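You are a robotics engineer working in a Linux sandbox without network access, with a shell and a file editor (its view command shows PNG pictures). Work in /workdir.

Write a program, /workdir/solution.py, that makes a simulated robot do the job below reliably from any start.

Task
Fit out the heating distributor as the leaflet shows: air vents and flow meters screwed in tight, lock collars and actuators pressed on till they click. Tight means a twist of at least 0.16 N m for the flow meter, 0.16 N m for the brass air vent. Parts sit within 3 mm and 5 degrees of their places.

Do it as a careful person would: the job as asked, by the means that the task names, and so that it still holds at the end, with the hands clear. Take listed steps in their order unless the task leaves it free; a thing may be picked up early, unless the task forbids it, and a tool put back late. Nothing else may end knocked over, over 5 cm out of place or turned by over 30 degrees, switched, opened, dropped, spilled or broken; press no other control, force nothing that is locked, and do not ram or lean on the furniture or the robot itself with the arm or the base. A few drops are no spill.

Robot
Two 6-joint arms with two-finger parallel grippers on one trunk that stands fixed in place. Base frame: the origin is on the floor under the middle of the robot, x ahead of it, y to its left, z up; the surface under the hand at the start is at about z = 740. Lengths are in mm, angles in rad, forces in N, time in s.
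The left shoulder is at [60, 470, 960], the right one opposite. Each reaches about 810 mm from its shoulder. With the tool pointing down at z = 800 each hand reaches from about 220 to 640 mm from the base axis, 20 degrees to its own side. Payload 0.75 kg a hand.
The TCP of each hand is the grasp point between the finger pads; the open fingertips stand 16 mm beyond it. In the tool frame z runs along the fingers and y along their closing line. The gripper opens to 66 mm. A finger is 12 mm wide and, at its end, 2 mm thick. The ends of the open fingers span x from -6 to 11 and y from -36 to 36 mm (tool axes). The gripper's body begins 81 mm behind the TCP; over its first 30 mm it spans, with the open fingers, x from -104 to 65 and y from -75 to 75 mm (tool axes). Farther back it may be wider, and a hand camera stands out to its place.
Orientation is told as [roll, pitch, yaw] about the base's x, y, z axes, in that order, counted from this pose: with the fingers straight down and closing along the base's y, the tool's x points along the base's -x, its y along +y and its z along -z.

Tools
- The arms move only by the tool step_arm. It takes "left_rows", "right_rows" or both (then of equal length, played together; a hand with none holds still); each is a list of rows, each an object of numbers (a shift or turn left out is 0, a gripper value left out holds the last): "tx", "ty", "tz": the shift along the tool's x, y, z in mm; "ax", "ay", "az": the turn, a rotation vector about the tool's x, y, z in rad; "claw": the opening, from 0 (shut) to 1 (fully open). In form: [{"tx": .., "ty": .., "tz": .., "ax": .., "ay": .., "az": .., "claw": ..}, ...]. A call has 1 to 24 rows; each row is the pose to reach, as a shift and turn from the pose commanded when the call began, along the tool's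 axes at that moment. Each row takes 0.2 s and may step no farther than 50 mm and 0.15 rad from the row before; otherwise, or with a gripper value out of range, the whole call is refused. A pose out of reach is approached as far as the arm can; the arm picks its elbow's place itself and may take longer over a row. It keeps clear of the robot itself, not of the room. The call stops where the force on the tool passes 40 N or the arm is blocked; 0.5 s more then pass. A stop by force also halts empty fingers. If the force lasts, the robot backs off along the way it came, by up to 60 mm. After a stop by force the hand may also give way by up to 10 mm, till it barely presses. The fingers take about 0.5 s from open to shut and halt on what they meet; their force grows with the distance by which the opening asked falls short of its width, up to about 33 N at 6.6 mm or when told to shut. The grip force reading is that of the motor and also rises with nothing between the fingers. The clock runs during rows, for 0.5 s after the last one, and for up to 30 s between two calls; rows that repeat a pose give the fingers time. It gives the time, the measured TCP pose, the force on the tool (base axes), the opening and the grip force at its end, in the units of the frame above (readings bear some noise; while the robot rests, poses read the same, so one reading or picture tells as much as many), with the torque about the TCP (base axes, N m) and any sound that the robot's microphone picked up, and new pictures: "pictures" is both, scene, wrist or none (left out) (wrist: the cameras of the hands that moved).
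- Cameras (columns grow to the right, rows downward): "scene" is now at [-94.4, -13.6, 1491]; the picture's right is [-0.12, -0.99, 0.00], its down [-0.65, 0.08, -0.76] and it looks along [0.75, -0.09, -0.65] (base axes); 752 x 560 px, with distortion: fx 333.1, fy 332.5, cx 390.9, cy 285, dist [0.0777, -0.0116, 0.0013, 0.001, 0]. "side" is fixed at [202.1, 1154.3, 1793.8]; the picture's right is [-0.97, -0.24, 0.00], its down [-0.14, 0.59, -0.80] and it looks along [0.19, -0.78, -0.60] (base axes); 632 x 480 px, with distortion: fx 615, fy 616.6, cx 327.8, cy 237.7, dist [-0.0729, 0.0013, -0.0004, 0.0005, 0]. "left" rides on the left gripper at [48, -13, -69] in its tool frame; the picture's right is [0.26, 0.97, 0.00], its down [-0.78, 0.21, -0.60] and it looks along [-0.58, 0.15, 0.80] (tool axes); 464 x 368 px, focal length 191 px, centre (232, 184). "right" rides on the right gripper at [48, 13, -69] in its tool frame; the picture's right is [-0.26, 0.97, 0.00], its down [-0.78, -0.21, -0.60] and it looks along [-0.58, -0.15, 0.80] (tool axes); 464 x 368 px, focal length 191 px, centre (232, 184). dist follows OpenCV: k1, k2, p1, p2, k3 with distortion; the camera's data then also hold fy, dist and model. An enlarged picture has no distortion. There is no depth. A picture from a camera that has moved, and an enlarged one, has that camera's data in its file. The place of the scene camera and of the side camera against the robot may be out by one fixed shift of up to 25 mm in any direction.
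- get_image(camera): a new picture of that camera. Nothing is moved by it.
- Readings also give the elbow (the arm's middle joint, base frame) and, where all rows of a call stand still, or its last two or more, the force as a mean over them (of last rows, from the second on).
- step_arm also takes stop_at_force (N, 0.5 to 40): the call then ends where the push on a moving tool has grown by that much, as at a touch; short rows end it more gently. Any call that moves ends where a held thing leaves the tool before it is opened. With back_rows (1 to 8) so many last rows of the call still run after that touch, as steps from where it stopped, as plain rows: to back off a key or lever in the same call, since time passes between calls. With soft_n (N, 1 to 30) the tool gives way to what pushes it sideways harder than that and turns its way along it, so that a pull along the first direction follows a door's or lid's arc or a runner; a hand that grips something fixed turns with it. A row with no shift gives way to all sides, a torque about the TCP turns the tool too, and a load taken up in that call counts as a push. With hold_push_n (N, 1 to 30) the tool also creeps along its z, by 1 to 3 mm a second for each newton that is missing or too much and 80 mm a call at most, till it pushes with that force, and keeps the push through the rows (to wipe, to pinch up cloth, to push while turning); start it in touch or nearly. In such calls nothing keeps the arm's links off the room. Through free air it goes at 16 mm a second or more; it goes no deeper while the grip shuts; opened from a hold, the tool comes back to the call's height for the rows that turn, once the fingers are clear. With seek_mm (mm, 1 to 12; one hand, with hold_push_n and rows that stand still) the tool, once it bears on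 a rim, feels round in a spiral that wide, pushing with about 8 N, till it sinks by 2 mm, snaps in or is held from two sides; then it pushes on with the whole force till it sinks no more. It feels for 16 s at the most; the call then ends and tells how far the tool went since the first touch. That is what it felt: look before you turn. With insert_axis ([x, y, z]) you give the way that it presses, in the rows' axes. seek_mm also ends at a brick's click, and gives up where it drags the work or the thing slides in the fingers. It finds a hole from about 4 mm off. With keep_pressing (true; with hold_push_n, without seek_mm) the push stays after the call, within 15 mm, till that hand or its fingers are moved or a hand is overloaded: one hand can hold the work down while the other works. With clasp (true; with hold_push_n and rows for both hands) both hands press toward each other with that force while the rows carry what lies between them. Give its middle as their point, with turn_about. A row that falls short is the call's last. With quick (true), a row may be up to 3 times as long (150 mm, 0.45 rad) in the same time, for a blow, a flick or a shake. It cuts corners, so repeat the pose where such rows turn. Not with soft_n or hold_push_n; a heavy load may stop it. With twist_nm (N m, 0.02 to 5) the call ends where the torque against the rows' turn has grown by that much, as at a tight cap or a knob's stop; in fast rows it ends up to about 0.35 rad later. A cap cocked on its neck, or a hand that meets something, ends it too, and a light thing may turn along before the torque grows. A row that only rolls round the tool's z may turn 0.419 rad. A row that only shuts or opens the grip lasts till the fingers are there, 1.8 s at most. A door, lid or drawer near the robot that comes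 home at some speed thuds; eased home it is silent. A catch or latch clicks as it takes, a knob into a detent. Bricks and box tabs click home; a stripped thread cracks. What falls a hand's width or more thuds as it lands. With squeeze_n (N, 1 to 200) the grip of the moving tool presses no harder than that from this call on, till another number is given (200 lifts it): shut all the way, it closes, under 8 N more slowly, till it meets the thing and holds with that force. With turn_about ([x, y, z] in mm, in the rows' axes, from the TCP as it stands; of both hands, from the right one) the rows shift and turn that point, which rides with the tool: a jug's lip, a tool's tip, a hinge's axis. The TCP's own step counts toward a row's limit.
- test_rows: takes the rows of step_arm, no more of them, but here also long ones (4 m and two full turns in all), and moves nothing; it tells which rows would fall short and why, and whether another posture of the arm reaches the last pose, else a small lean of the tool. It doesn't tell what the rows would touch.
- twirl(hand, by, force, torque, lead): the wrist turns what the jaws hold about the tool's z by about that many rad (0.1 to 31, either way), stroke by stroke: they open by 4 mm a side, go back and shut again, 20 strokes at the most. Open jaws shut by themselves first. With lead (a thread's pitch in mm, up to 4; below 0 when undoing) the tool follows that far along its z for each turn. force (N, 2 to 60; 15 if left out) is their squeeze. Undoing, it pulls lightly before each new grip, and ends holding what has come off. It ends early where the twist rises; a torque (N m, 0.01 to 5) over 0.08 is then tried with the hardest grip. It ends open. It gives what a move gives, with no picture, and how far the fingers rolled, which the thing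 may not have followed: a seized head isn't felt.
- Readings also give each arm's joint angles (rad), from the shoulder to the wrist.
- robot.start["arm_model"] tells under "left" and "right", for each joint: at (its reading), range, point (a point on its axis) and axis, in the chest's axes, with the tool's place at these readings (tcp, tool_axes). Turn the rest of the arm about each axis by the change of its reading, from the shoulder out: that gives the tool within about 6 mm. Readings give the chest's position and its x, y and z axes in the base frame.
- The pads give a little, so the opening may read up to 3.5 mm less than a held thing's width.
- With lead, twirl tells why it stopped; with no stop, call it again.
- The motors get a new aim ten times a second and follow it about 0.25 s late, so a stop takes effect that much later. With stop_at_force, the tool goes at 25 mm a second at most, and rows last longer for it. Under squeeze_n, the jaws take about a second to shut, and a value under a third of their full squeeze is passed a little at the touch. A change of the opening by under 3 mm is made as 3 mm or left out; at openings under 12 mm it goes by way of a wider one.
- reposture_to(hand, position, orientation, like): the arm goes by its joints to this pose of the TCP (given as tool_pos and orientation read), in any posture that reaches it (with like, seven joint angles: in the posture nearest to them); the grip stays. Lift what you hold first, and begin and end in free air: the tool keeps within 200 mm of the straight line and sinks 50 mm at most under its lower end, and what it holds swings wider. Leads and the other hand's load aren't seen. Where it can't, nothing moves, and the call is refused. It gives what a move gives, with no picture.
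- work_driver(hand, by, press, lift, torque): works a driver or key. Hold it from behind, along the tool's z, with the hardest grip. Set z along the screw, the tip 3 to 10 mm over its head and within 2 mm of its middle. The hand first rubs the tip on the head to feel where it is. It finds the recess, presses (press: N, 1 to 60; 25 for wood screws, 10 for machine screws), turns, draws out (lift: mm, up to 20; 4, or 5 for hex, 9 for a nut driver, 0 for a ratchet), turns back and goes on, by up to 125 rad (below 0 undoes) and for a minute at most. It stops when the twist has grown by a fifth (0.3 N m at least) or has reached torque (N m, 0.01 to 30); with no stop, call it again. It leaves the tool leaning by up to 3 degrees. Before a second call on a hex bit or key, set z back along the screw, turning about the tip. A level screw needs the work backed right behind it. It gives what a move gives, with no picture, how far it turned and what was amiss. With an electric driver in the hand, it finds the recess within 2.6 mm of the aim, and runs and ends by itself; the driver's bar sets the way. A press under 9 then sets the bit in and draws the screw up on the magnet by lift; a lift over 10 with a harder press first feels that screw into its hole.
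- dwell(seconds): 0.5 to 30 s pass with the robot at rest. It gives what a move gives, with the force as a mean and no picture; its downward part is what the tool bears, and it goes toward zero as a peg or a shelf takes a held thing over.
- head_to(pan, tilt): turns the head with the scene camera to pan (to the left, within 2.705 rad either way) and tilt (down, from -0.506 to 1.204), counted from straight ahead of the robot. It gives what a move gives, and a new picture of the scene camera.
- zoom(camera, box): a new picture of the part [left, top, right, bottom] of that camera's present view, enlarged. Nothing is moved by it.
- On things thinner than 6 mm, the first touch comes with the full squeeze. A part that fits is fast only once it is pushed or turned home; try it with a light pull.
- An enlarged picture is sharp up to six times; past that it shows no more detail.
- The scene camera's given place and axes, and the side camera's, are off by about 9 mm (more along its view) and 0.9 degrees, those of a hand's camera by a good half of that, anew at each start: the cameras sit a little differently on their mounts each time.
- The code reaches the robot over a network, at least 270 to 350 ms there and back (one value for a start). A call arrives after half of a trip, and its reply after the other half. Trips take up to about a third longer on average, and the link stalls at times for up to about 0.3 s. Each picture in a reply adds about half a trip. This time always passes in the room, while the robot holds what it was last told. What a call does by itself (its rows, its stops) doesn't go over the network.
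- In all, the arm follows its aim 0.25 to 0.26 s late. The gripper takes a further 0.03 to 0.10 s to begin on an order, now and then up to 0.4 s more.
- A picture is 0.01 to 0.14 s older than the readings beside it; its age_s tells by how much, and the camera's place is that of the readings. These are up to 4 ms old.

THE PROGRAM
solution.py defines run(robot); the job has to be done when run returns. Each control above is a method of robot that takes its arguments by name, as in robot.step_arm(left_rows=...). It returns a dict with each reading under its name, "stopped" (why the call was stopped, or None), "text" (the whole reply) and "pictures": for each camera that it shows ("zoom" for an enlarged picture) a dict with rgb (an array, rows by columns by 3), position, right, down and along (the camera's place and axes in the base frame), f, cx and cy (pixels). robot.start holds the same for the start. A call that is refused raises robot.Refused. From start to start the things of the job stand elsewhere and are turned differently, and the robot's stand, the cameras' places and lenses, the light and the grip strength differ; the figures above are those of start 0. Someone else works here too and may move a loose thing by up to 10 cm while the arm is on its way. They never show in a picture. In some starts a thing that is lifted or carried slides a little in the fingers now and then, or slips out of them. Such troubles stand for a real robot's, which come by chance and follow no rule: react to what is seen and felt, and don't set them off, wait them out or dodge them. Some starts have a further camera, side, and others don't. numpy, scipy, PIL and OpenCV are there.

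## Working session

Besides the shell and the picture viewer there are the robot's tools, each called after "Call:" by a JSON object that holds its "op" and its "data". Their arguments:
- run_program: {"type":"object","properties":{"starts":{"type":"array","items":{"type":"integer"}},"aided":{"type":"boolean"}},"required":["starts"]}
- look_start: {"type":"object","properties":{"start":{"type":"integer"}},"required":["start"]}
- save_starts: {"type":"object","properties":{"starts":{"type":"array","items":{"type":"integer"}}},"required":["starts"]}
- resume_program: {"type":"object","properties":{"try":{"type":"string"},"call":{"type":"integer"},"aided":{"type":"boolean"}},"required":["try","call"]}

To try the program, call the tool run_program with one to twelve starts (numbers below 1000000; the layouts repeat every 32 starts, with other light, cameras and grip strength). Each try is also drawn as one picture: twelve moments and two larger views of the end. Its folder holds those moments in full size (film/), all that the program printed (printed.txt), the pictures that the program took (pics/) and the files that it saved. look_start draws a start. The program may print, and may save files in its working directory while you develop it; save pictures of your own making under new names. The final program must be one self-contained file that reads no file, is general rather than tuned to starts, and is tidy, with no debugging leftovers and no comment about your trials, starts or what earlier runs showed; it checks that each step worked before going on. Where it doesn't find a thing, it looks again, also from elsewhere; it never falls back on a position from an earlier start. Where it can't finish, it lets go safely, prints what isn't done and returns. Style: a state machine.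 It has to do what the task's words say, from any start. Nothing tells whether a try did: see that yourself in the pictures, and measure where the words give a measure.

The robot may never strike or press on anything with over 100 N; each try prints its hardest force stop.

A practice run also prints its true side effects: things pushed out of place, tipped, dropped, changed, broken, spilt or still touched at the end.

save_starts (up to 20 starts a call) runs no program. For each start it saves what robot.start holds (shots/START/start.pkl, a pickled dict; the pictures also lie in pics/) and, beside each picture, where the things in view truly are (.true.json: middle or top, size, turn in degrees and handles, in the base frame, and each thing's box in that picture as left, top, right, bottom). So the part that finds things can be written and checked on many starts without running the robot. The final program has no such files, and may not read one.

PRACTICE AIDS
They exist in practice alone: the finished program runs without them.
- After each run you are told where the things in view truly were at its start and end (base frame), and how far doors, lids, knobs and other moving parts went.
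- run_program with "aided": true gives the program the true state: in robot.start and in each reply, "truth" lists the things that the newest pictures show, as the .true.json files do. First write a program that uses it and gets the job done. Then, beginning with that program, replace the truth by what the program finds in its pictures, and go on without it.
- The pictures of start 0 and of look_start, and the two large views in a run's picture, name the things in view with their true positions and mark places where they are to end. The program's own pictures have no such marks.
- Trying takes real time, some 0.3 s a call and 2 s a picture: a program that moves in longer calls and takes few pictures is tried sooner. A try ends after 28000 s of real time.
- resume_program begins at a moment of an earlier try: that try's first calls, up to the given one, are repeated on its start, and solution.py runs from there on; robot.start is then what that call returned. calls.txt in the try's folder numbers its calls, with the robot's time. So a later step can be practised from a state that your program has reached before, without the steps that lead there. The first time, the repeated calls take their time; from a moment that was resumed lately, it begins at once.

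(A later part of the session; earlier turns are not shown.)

View /workdir/runs/001_start0/film.png

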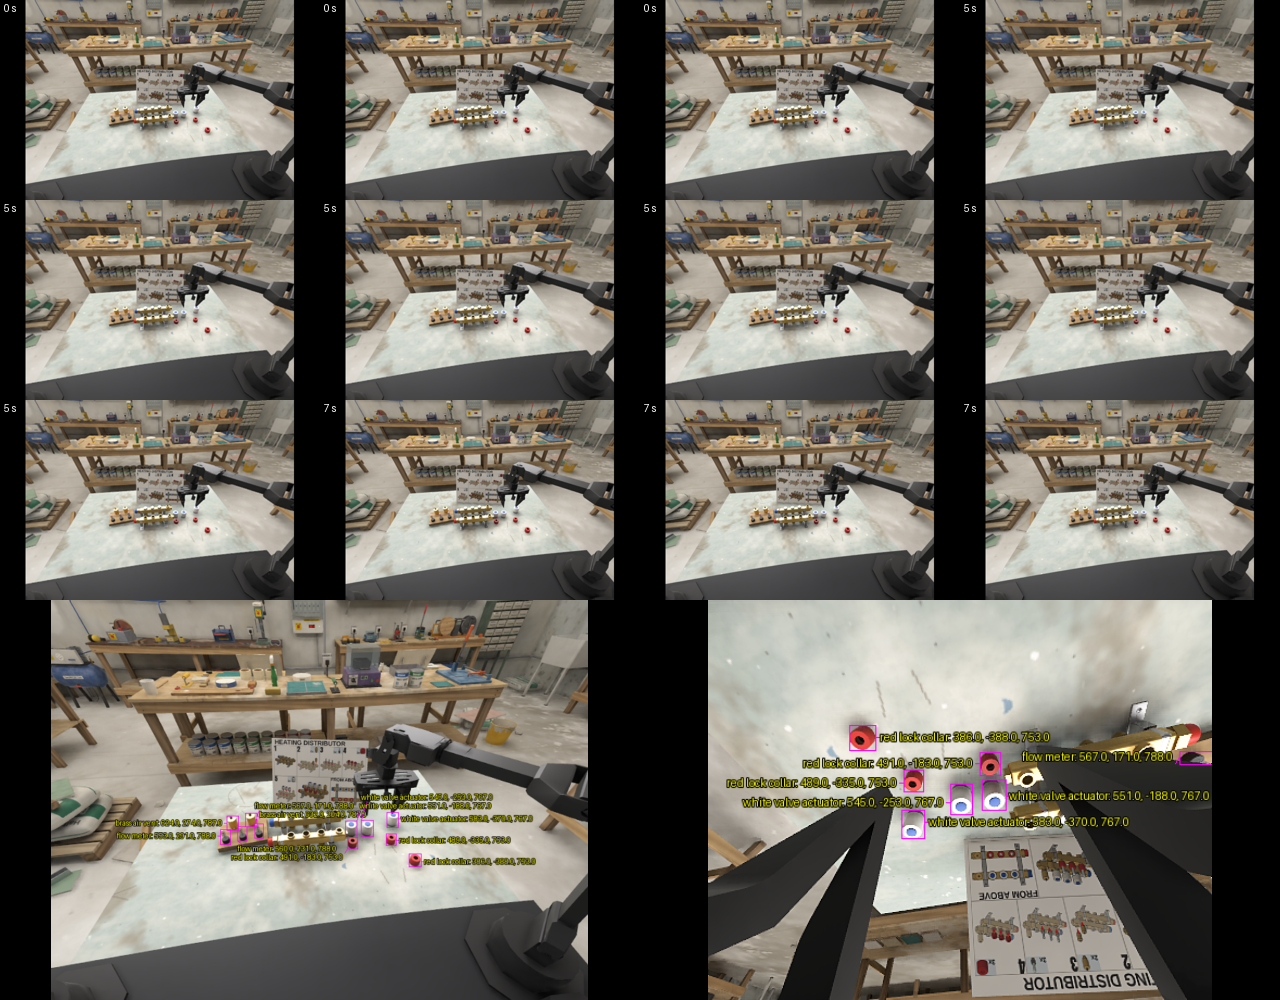

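View /workdir/runs/001_start0/z0.png

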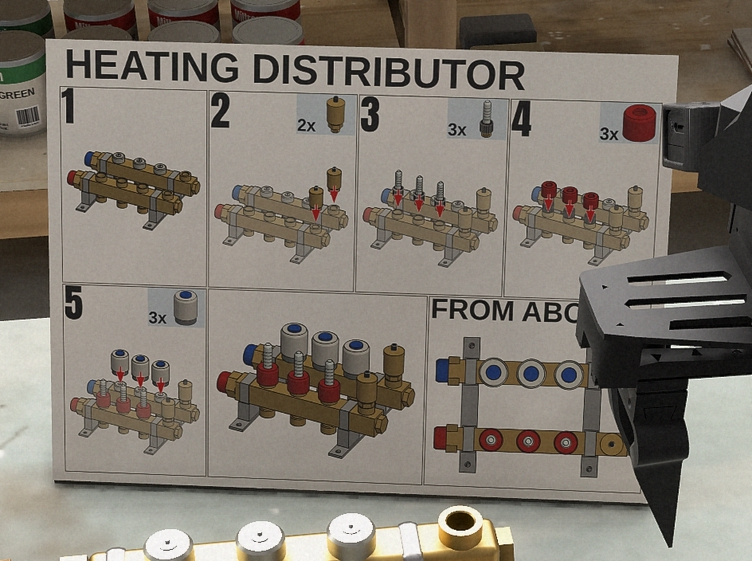

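View /workdir/runs/001_start0/z5.png

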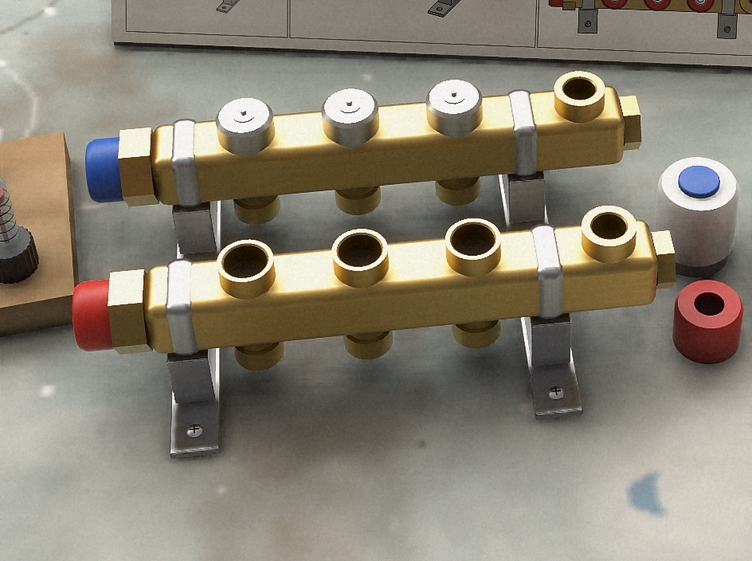

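View /workdir/runs/001_start0/z6.png

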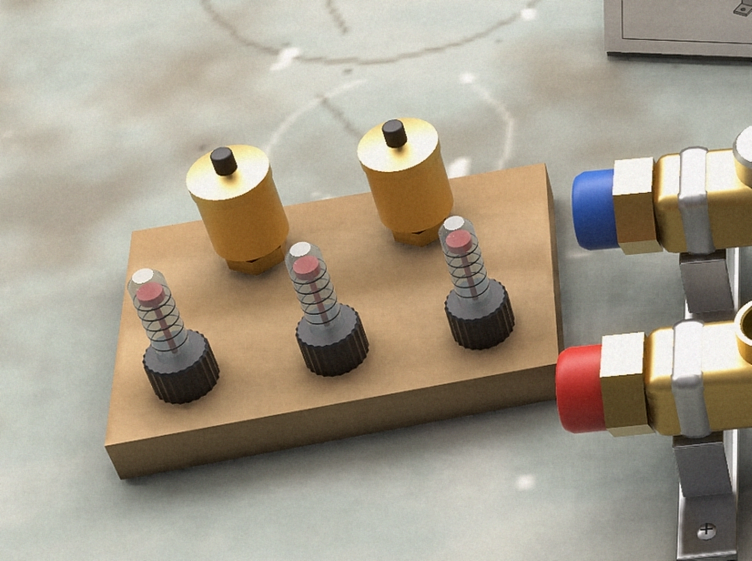

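View /workdir/runs/001_start0/z7.png

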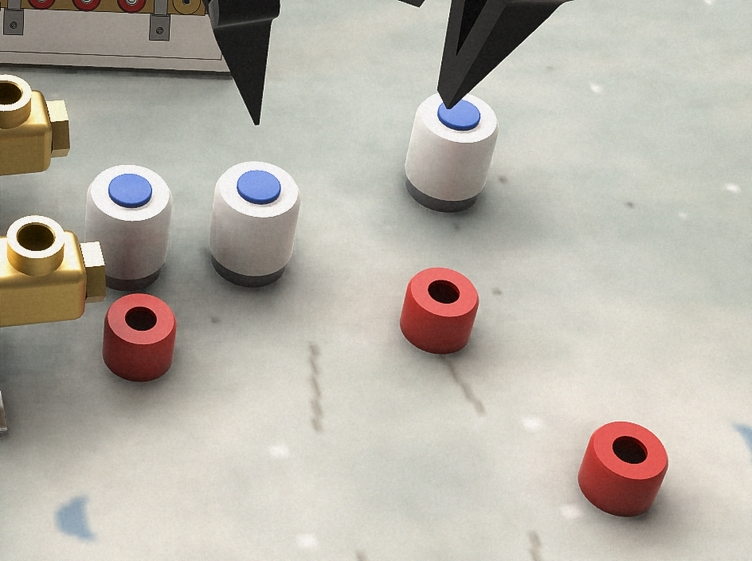

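View /workdir/runs/001_start0/z8.png

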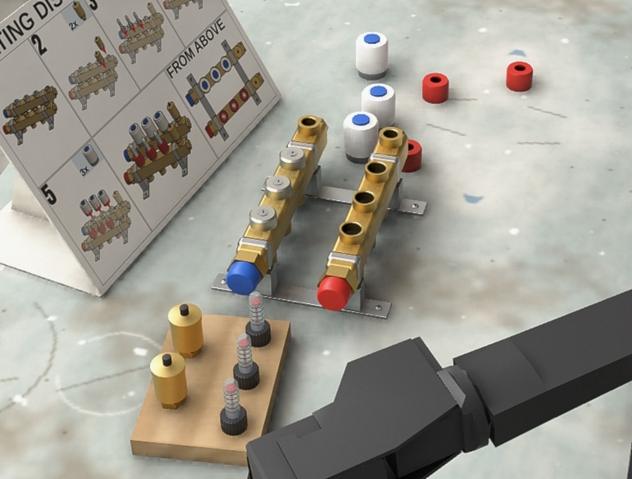

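```bash
cd /workdir; cat > mont.py <<'EOF'
import sys
from PIL import Image, ImageDraw
def mont(files, out, cols, crop=None, scale=1, labels=None):
    ims=[Image.open(f).convert('RGB') if isinstance(f,str) else Image.fromarray(f) for f in files]
    if crop: ims=[i.crop(crop) for i in ims]
    if scale!=1: ims=[i.resize((int(i.width*scale),int(i.height*scale)),Image.LANCZOS) for i in ims]
    w=max(i.width for i in ims);h=max(i.height for i in ims)
    rows=(len(ims)+cols-1)//cols
    M=Image.new('RGB',(w*cols,h*rows))
    for k,i in enumerate(ims):
        d=ImageDraw.Draw(i); d.text((2,2),labels[k] if labels else (files[k][-28:] if isinstance(files[k],str) else str(k)),fill=(255,255,0))
        M.paste(i,((k%cols)*w,(k//cols)*h))
    M.save(out)
if __name__=='__main__':
    mont(sys.argv[3:],sys.argv[1],int(sys.argv[2]))
EOF
python3 -c "
from mont import mont
mont([f'shots/{i}/pics/000_scene.png' for i in range(20)],'m.png',4,crop=(130,150,630,450),scale=0.9)
import pickle,json
for i in range(20):
    s=pickle.load(open(f'shots/{i}/start.pkl','rb'))
    print(i,list(s['pictures']),s['left_tool_pos'],s['right_tool_pos'],s['head pan, tilt'],s['chest position'],s['pictures']['scene']['position'])
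    t=json.load(open(f'shots/{i}/pics/000_scene.true.json'))
    print('   ',[(x['name'][:3],)+tuple(int(v) for v in x['centre']) for x in t['things']], t['things'][0]['yaw'])
"
```

```text
0 ['scene', 'right', 'left', 'side'] [337.2, 705.3, 1027.8] [359.5, -213.5, 1046.4] [-0.12, 0.707] [0.1, -0.1, 959.9] [ -94.4  -13.6 1491. ]
    [('bra', 624, 274, 787), ('bra', 632, 204, 787), ('flo', 553, 291, 788), ('flo', 560, 231, 788), ('flo', 567, 171, 788), ('red', 491, -183, 753), ('red', 489, -335, 753), ('red', 386, -388, 753), ('whi', 551, -188, 767), ('whi', 545, -253, 767), ('whi', 583, -370, 767)] -83.0
1 ['scene', 'right', 'left', 'side'] [321.2, 149.9, 1034.2] [325.7, -139.3, 1062.7] [-0.07, 1.03] [0.0, 0.1, 960.0] [-120.    -6.2 1458.4]
    [('bra', 540, 269, 787), ('bra', 542, 199, 787), ('flo', 472, 293, 788), ('flo', 473, 233, 788), ('flo', 475, 173, 788), ('red', 399, -250, 753), ('red', 477, -295, 753), ('red', 387, -326, 753), ('whi', 580, -190, 767), ('whi', 671, -342, 767), ('whi', 535, -387, 767), ('dri', 507, 234, 751)] -88.0
2 ['scene', 'right', 'left', 'side'] [329.7, 715.1, 1050.8] [323.3, -719.2, 1005.4] [-0.218, 1.009] [-0.1, -0.1, 960.1] [-119.9  -19.3 1460.2]
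    [('bra', 493, -302, 787), ('bra', 502, -232, 787), ('flo', 557, -336, 788), ('flo', 565, -276, 788), ('flo', 573, -217, 788), ('red', 723, 195, 753), ('red', 577, 321, 753), ('red', 646, 374, 753), ('whi', 558, 164, 767), ('whi', 549, 255, 767), ('whi', 477, 314, 767)] 82.0
3 ['scene', 'right', 'left', 'side'] [333.4, 118.6, 1054.3] [331.0, -710.7, 1000.3] [-0.03, 0.934] [-0.1, 0.1, 960.0] [-111.    -2.8 1467.1]
    [('bra', 486, 299, 787), ('bra', 449, 240, 787), ('flo', 443, 356, 788), ('flo', 410, 306, 788), ('flo', 378, 255, 788), ('red', 409, -261, 753), ('red', 463, -283, 753), ('red', 509, -366, 753), ('whi', 589, -198, 767), ('whi', 580, -308, 767), ('whi', 668, -337, 767), ('dri', 439, 287, 751)] -122.0
4 ['scene', 'right', 'left', 'side'] [336.3, 111.4, 1006.8] [336.6, -109.7, 987.0] [-0.105, 0.986] [0.0, 0.1, 960.0] [-116.1   -9.5 1462.3]
    [('bra', 487, 316, 787), ('bra', 459, 252, 787), ('flo', 435, 367, 788), ('flo', 411, 312, 788), ('flo', 387, 257, 788), ('red', 456, -196, 753), ('red', 363, -232, 753), ('red', 413, -296, 753), ('whi', 643, -287, 767), ('whi', 554, -347, 767), ('whi', 703, -358, 767), ('dri', 442, 298, 751)] -114.0
5 ['scene', 'right', 'left', 'side'] [340.4, 97.6, 1015.5] [384.4, -163.8, 986.4] [-0.101, 0.963] [0.1, -0.1, 959.9] [-113.9   -9.4 1464.4]
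    [('bra', 439, 260, 787), ('bra', 441, 190, 787), ('flo', 370, 283, 788), ('flo', 372, 223, 788), ('flo', 374, 163, 788), ('red', 507, -218, 753), ('red', 464, -321, 753), ('red', 417, -392, 753), ('whi', 451, -150, 767), ('whi', 542, -321, 767), ('whi', 664, -390, 767), ('dri', 406, 224, 751)] -88.0
6 ['scene', 'right', 'left', 'side'] [325.5, 139.6, 1036.0] [317.9, -156.1, 1056.7] [-0.017, 0.654] [-0.1, 0.2, 960.2] [ -90.4   -2.  1497.1]
    [('bra', 473, 266, 787), ('bra', 448, 201, 787), ('flo', 418, 314, 788), ('flo', 397, 257, 788), ('flo', 376, 201, 788), ('red', 480, -249, 753), ('red', 423, -280, 753), ('red', 369, -367, 753), ('whi', 606, -222, 767), ('whi', 540, -318, 767), ('whi', 566, -428, 767), ('dri', 429, 245, 751)] -110.0
7 ['scene', 'right', 'left', 'side'] [326.6, 137.6, 1011.7] [326.7, -137.7, 1043.4] [-0.101, 0.944] [0.1, 0.2, 960.1] [-112.4   -9.7 1466.1]
    [('bra', 483, 251, 787), ('bra', 498, 182, 787), ('flo', 411, 260, 788), ('flo', 424, 202, 788), ('flo', 437, 143, 788), ('red', 429, -193, 753), ('red', 481, -315, 753), ('red', 461, -378, 753), ('whi', 566, -274, 767), ('whi', 669, -223, 767), ('whi', 639, -379, 767), ('dri', 458, 209, 751)] -78.0
8 ['scene', 'right', 'left', 'side'] [341.4, 700.8, 1046.4] [316.0, -160.3, 1080.1] [-0.115, 0.918] [-0.1, -0.0, 960.0] [-110.2  -11.3 1468.7]
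    [('bra', 565, 276, 787), ('bra', 579, 208, 787), ('flo', 493, 287, 788), ('flo', 506, 228, 788), ('flo', 518, 169, 788), ('red', 428, -144, 753), ('red', 532, -286, 753), ('red', 431, -388, 753), ('whi', 605, -249, 767), ('whi', 635, -347, 767), ('whi', 548, -415, 767)] -78.0
9 ['scene', 'right', 'left', 'side'] [418.7, 764.8, 979.8] [322.6, -145.3, 1013.6] [-0.047, 0.775] [0.2, 0.0, 959.8] [ -98.3   -5.2 1483.6]
    [('bra', 665, 314, 787), ('bra', 685, 247, 787), ('flo', 592, 318, 788), ('flo', 610, 261, 788), ('flo', 627, 203, 788), ('red', 426, -242, 753), ('red', 488, -338, 753), ('red', 424, -341, 753), ('whi', 588, -261, 767), ('whi', 606, -338, 767), ('whi', 551, -463, 767)] -73.0
10 ['scene', 'right', 'left', 'side'] [335.6, 112.3, 1034.9] [380.2, -174.3, 987.3] [-0.202, 0.805] [-0.0, -0.0, 959.9] [-102.6  -21.4 1480.3]
    [('bra', 604, 278, 787), ('bra', 576, 213, 787), ('flo', 551, 327, 788), ('flo', 528, 272, 788), ('flo', 504, 217, 788), ('red', 569, -177, 753), ('red', 525, -336, 753), ('red', 344, -318, 753), ('whi', 457, -177, 767), ('whi', 600, -336, 767), ('whi', 667, -405, 767), ('dri', 559, 259, 751), ('lea', 800, -89, 873)] -113.0
11 ['scene', 'right', 'left', 'side'] [320.2, 724.0, 1039.0] [331.3, -709.3, 976.8] [0.182, 0.803] [-0.1, 0.0, 960.0] [-102.    19.3 1480.4]
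    [('bra', 531, -291, 787), ('bra', 525, -221, 787), ('flo', 600, -310, 788), ('flo', 595, -251, 788), ('flo', 591, -191, 788), ('red', 693, 252, 753), ('red', 678, 325, 753), ('red', 726, 388, 753), ('whi', 406, 214, 767), ('whi', 552, 255, 767), ('whi', 452, 330, 767)] 95.0
12 ['scene', 'right', 'left', 'side'] [338.2, 104.0, 985.9] [371.5, -191.7, 1010.1] [-0.145, 0.857] [-0.0, -0.1, 959.7] [-105.5  -14.9 1474.9]
    [('bra', 541, 294, 787), ('bra', 546, 224, 787), ('flo', 471, 314, 788), ('flo', 476, 254, 788), ('flo', 481, 194, 788), ('red', 385, -143, 753), ('red', 438, -241, 753), ('red', 358, -295, 753), ('whi', 551, -220, 767), ('whi', 579, -293, 767), ('whi', 549, -383, 767), ('dri', 510, 257, 751)] -86.0
13 ['scene', 'right', 'left', 'side'] [332.4, 121.5, 1012.0] [322.0, -148.1, 1020.1] [0.089, 1.0] [0.0, -0.0, 960.1] [-117.2    8.  1461.1]
    [('bra', 551, 332, 787), ('bra', 581, 269, 787), ('flo', 479, 325, 788), ('flo', 505, 271, 788), ('flo', 531, 217, 788), ('red', 349, -194, 753), ('red', 418, -217, 753), ('red', 497, -446, 753), ('whi', 660, -267, 767), ('whi', 556, -210, 767), ('whi', 608, -376, 767), ('dri', 535, 286, 751)] -64.0
14 ['scene', 'right', 'left', 'side'] [326.0, 137.5, 1019.9] [318.9, -726.2, 1050.0] [-0.106, 0.96] [-0.1, -0.0, 959.9] [-113.8  -10.  1464.6]
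    [('bra', 530, 304, 787), ('bra', 528, 234, 787), ('flo', 463, 331, 788), ('flo', 461, 271, 788), ('flo', 460, 211, 788), ('red', 406, -132, 753), ('red', 503, -327, 753), ('red', 462, -443, 753), ('whi', 584, -218, 767), ('whi', 625, -322, 767), ('whi', 585, -401, 767), ('dri', 495, 270, 751)] -92.0
15 ['scene', 'right', 'left', 'side'] [332.7, 707.5, 974.5] [328.5, -133.0, 1041.7] [-0.164, 0.681] [0.1, -0.1, 960.1] [ -93.5  -18.8 1494.1]
    [('bra', 637, 248, 787), ('bra', 596, 192, 787), ('flo', 596, 308, 788), ('flo', 561, 260, 788), ('flo', 526, 211, 788), ('red', 497, -201, 753), ('red', 392, -279, 753), ('red', 388, -369, 753), ('whi', 562, -193, 767), ('whi', 575, -328, 767), ('whi', 708, -404, 767)] -126.0
16 ['scene', 'right', 'left', 'side'] [328.7, 715.4, 1038.8] [374.9, -185.4, 1014.9] [-0.19, 0.887] [-0.0, 0.0, 959.9] [-108.6  -19.  1471.8]
    [('bra', 610, 362, 787), ('bra', 636, 296, 787), ('flo', 538, 360, 788), ('flo', 560, 304, 788), ('flo', 581, 248, 788), ('red', 439, -161, 753), ('red', 406, -252, 753), ('red', 470, -444, 753), ('whi', 547, -273, 767), ('whi', 542, -349, 767), ('whi', 618, -458, 767), ('lea', 781, -134, 873)] -69.0
17 ['scene', 'right', 'left', 'side'] [336.3, 109.8, 986.6] [330.1, -126.6, 1058.0] [0.201, 0.85] [0.2, -0.1, 960.0] [-105.9   20.5 1475.6]
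    [('bra', 498, 263, 787), ('bra', 494, 193, 787), ('flo', 432, 293, 788), ('flo', 428, 233, 788), ('flo', 424, 173, 788), ('red', 423, -193, 753), ('red', 376, -326, 753), ('red', 486, -292, 753), ('whi', 572, -235, 767), ('whi', 652, -312, 767), ('whi', 540, -361, 767), ('dri', 462, 231, 751)] -94.0
18 ['scene', 'right', 'left', 'side'] [268.7, 110.6, 1092.8] [337.5, -106.7, 1046.1] [0.126, 0.829] [0.0, 0.0, 960.0] [-103.1   13.1 1477.7]
    [('bra', 491, 327, 787), ('bra', 527, 267, 787), ('flo', 420, 313, 788), ('flo', 450, 262, 788), ('flo', 481, 210, 788), ('red', 413, -115, 753), ('red', 458, -247, 753), ('red', 391, -293, 753), ('whi', 561, -186, 767), ('whi', 609, -256, 767), ('whi', 598, -375, 767), ('dri', 480, 279, 751)] -59.0
19 ['scene', 'right', 'left', 'side'] [261.5, 125.7, 1092.6] [328.4, -131.8, 987.2] [-0.15, 0.902] [-0.1, 0.1, 960.0] [-109.3  -14.9 1470.2]
    [('bra', 519, 271, 787), ('bra', 492, 206, 787), ('flo', 466, 320, 788), ('flo', 442, 265, 788), ('flo', 419, 209, 788), ('red', 415, -145, 753), ('red', 467, -265, 753), ('red', 618, -426, 753), ('whi', 596, -221, 767), ('whi', 625, -323, 767), ('whi', 517, -458, 767), ('dri', 474, 251, 751)] -113.0
```

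View /workdir/m.png

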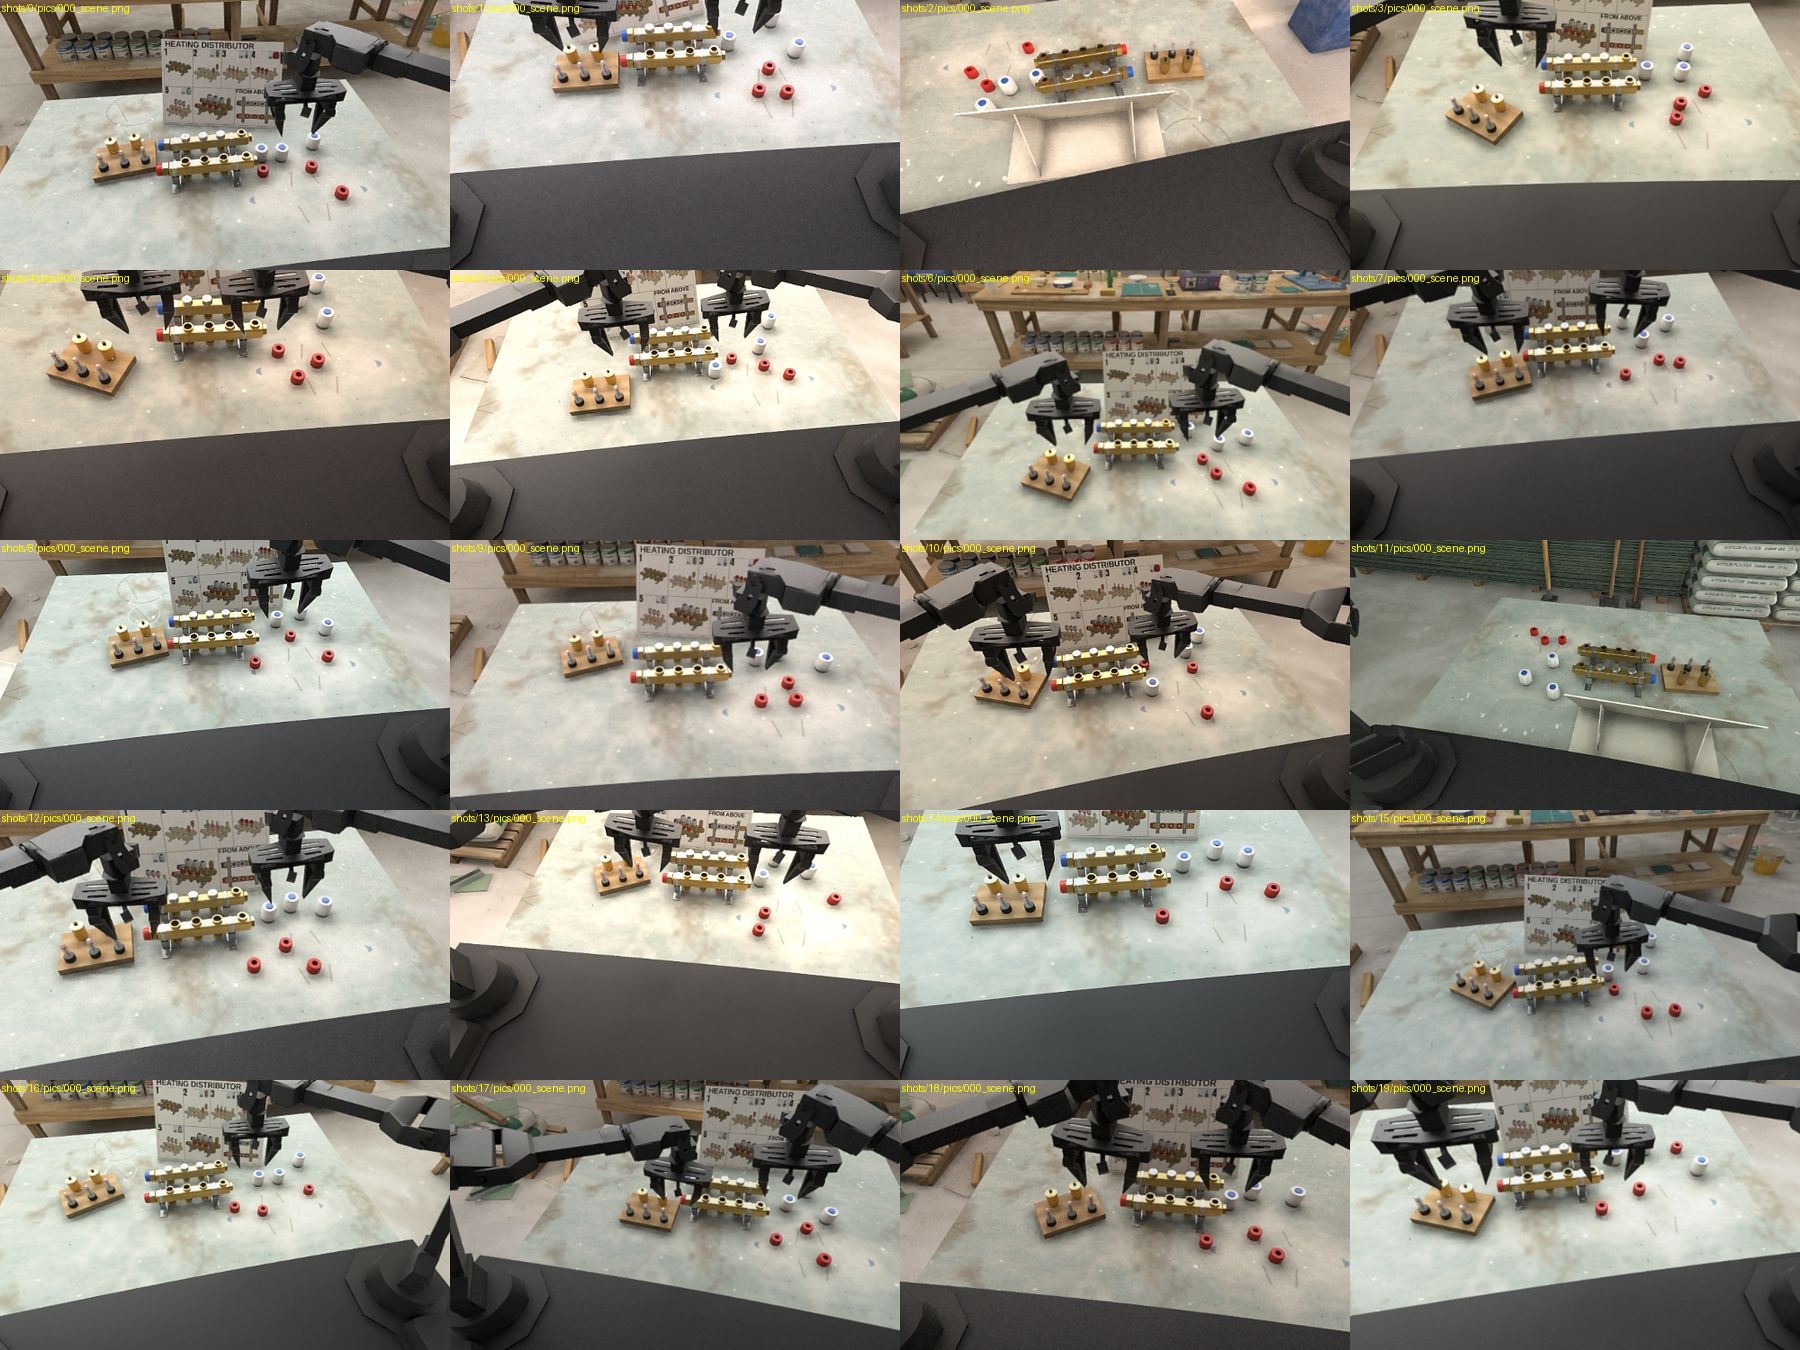

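```bash
cd /workdir; python3 -c "
from mont import mont
mont([f'shots/{i}/pics/000_{c}.png' for i in (2,11) for c in ('scene','side')],'m.png',2)
import json,glob
seen=set()
for i in range(20):
    d={}
    for f in glob.glob(f'shots/{i}/pics/*.true.json'):
        for t in json.load(open(f))['things']:
            if t['name'][:3] in ('dri','lea') or t['name'] not in seen:
                d[t['name']]=t
                seen.add(t['name'])
    for t in d.values(): print(i,t)
"
```

```text
0 {'name': 'brass air vent', 'centre': [624.0, 274.0, 787.0], 'size': [33.0, 33.0, 72.0], 'yaw': -83.0, 'tilt': 0, 'foot_top_z': [751.0, 823.0], 'box': [227, 325, 243, 350]}
0 {'name': 'flow meter', 'centre': [553.0, 291.0, 788.0], 'size': [26.0, 26.0, 74.0], 'yaw': -83.0, 'tilt': 0, 'foot_top_z': [751.0, 825.0], 'box': [258, 336, 270, 362]}
0 {'name': 'red lock collar', 'centre': [491.0, -183.0, 753.0], 'size': [35.0, 35.0, 26.0], 'yaw': -96.0, 'tilt': 0, 'foot_top_z': [740.0, 766.0], 'box': [337, 232, 346, 246]}
0 {'name': 'white valve actuator', 'centre': [551.0, -188.0, 767.0], 'size': [43.0, 43.0, 55.0], 'yaw': -98.0, 'tilt': 0, 'foot_top_z': [740.0, 795.0], 'box': [311, 219, 327, 242]}
1 {'name': 'drilled wooden block', 'centre': [507.0, 234.0, 751.0], 'size': [180.0, 124.0, 22.0], 'yaw': -88.0, 'tilt': 0, 'foot_top_z': [740.0, 762.0], 'box': [195, 134, 288, 194]}
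3 {'name': 'drilled wooden block', 'centre': [439.0, 287.0, 751.0], 'size': [180.0, 124.0, 22.0], 'yaw': -122.0, 'tilt': 0, 'foot_top_z': [740.0, 762.0], 'box': [234, 99, 329, 193]}
4 {'name': 'drilled wooden block', 'centre': [442.0, 298.0, 751.0], 'size': [180.0, 124.0, 22.0], 'yaw': -114.0, 'tilt': 0, 'foot_top_z': [740.0, 762.0], 'box': [252, 118, 360, 205]}
5 {'name': 'drilled wooden block', 'centre': [406.0, 224.0, 751.0], 'size': [180.0, 124.0, 22.0], 'yaw': -88.0, 'tilt': 0, 'foot_top_z': [740.0, 762.0], 'box': [233, 99, 350, 180]}
6 {'name': 'drilled wooden block', 'centre': [429.0, 245.0, 751.0], 'size': [180.0, 124.0, 22.0], 'yaw': -110.0, 'tilt': 0, 'foot_top_z': [740.0, 762.0], 'box': [209, 93, 318, 192]}
7 {'name': 'drilled wooden block', 'centre': [458.0, 209.0, 751.0], 'size': [180.0, 124.0, 22.0], 'yaw': -78.0, 'tilt': 0, 'foot_top_z': [740.0, 762.0], 'box': [205, 126, 310, 189]}
10 {'name': 'drilled wooden block', 'centre': [559.0, 259.0, 751.0], 'size': [180.0, 124.0, 22.0], 'yaw': -113.0, 'tilt': 0, 'foot_top_z': [740.0, 762.0], 'box': [226, 163, 298, 233]}
10 {'name': 'leaflet', 'centre': [800.0, -89.0, 873.0], 'size': [420.0, 193.0, 265.0], 'yaw': -90.0, 'tilt': 0, 'foot_top_z': [740.0, 1005.0], 'box': [13, 220, 208, 368]}
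12 {'name': 'drilled wooden block', 'centre': [510.0, 257.0, 751.0], 'size': [180.0, 124.0, 22.0], 'yaw': -86.0, 'tilt': 0, 'foot_top_z': [740.0, 762.0], 'box': [240, 166, 342, 224]}
13 {'name': 'drilled wooden block', 'centre': [535.0, 286.0, 751.0], 'size': [180.0, 124.0, 22.0], 'yaw': -64.0, 'tilt': 0, 'foot_top_z': [740.0, 762.0], 'box': [226, 153, 311, 215]}
14 {'name': 'drilled wooden block', 'centre': [495.0, 270.0, 751.0], 'size': [180.0, 124.0, 22.0], 'yaw': -92.0, 'tilt': 0, 'foot_top_z': [740.0, 762.0], 'box': [215, 154, 301, 225]}
16 {'name': 'leaflet', 'centre': [781.0, -134.0, 873.0], 'size': [420.0, 193.0, 265.0], 'yaw': -106.0, 'tilt': 0, 'foot_top_z': [740.0, 1005.0]}
17 {'name': 'drilled wooden block', 'centre': [462.0, 231.0, 751.0], 'size': [180.0, 124.0, 22.0], 'yaw': -94.0, 'tilt': 0, 'foot_top_z': [740.0, 762.0], 'box': [228, 114, 349, 192]}
18 {'name': 'drilled wooden block', 'centre': [480.0, 279.0, 751.0], 'size': [180.0, 124.0, 22.0], 'yaw': -59.0, 'tilt': 0, 'foot_top_z': [740.0, 762.0], 'box': [234, 136, 313, 199]}
19 {'name': 'drilled wooden block', 'centre': [474.0, 251.0, 751.0], 'size': [180.0, 124.0, 22.0], 'yaw': -113.0, 'tilt': 0, 'foot_top_z': [740.0, 762.0], 'box': [223, 144, 300, 213]}
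```

View /workdir/m.png

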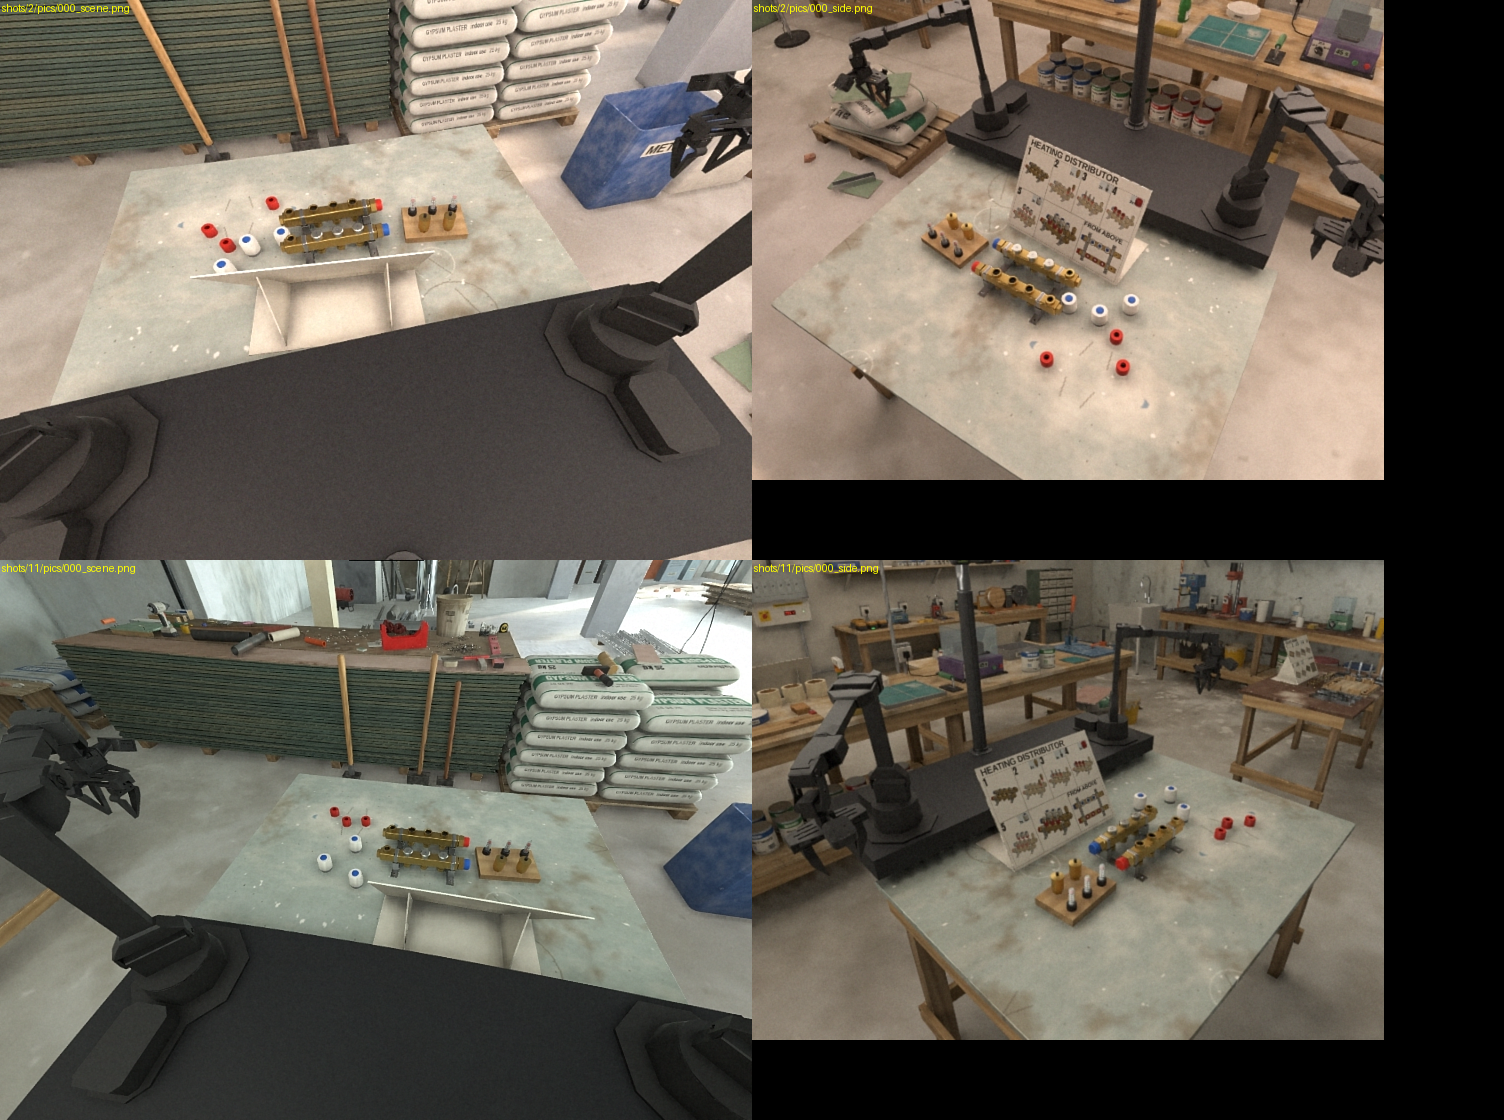

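```bash
cd /workdir; cat > geo.py <<'EOF'
import numpy as np, json
def cam(f):
    c=json.load(open(f)); return {k:(np.array(v) if isinstance(v,list) else v) for k,v in c.items()}
def ray(c,u,v):
    import cv2
    if 'dist' in c:
        K=np.array([[c['f'],0,c['cx']],[0,c.get('fy',c['f']),c['cy']],[0,0,1]])
        x,y=cv2.undistortPoints(np.array([[[u,v]]],float),K,np.array(c['dist'],float))[0,0]
    else: x,y=(u-c['cx'])/c['f'],(v-c['cy'])/c['f']
    d=c['right']*x+c['down']*y+c['along']; return np.array(c['position']),d/np.linalg.norm(d)
def tri(rs):
    A=sum(np.eye(3)-np.outer(d,d) for o,d in rs); b=sum((np.eye(3)-np.outer(d,d))@o for o,d in rs)
    return np.linalg.solve(A,b)
def onz(c,u,v,z):
    o,d=ray(c,u,v); return o+d*(z-o[2])/d[2]
EOF
python3 -c "
from geo import *
np.set_printoptions(precision=1,suppress=True)
a=cam('runs/001_start0/pics/006_zoom.json'); b=cam('runs/001_start0/pics/010_zoom.json');c=cam('runs/001_start0/pics/007_zoom.json');d=cam('runs/001_start0/pics/009_zoom.json')
print(a['f'],b['f'],c['f'],d['f'])
for n,p,q in [('farvent',(579,88),(311,122)),('nearvent',(608,224),(391,133)),('p3',(473,237),(377,168)),('p2',(361,248),(364,198)),('p1',(246,259),(351,229)),('v1',(244,116),(263,215)),('v2',(349,106),(277,183)),('v3',(454,97),(292,155))]:
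    print(n,tri([ray(a,*p),ray(b,*q)]))
print('vent 624,274,823',tri([ray(c,222,153),ray(b,167,357)]))
print('act 583,-370,795',tri([ray(d,459,113),ray(b,372,38)]))
print('col 386,-388,766',tri([ray(d,630,449),ray(b,520,68)]))
"
```

```text
1790.5 1396.5 2209.6 1877.8
farvent [ 598.  -116.6  842.6]
nearvent [ 501.8 -118.2  840.7]
p3 [502.2 -51.4 839.5]
p2 [503.1   3.3 838.4]
p1 [503.   58.8 838.9]
v1 [600.5  60.2 841.5]
v2 [601.4   5.  842.3]
v3 [601.2 -50.3 841.5]
vent 624,274,823 [622.4 288.5 843.9]
act 583,-370,795 [ 583.7 -355.1  814.3]
col 386,-388,766 [ 389.8 -378.2  781.8]
```

```bash
cd /workdir; cat > st1.py <<'EOF'
from geo import *
import cv2
np.set_printoptions(precision=0,suppress=True,linewidth=200)
from PIL import Image
for i in range(20):
    c=cam(f'shots/{i}/pics/000_scene.json'); im=np.array(Image.open(f'shots/{i}/pics/000_scene.png').convert('RGB'))
    # ortho at z=800
    xs=np.arange(850,250,-1.5); ys=np.arange(300,-300,-1.5)
    P=np.stack(np.broadcast_arrays(xs[:,None],ys[None,:],822.),-1)-c['position']
    q=P@np.array([c['right'],c['down'],c['along']]).T
    K=np.array([[c['f'],0,c['cx']],[0,c.get('fy',c['f']),c['cy']],[0,0,1]])
    uv=cv2.projectPoints(q.reshape(-1,3),np.zeros(3),np.zeros(3),K,np.array(c.get('dist',[0]*5),float))[0].reshape(len(xs),len(ys),2).astype(np.float32)
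    o=cv2.remap(im,uv[...,0],uv[...,1],cv2.INTER_CUBIC)
    for sy in (470,-470):
        for r,col in ((600,(0,255,0)),(700,(255,255,0)),(780,(255,0,0))):
            cv2.circle(o,(int((300-sy)/1.5),int((850-60)/1.5)),int(r/1.5),col,1)
    Image.fromarray(o).save(f'/tmp/o{i}.png')
from mont import mont
mont([f'/tmp/o{i}.png' for i in range(20)],'m.png',5,scale=0.9)
EOF
python3 st1.py
```

```text
(no output)
```

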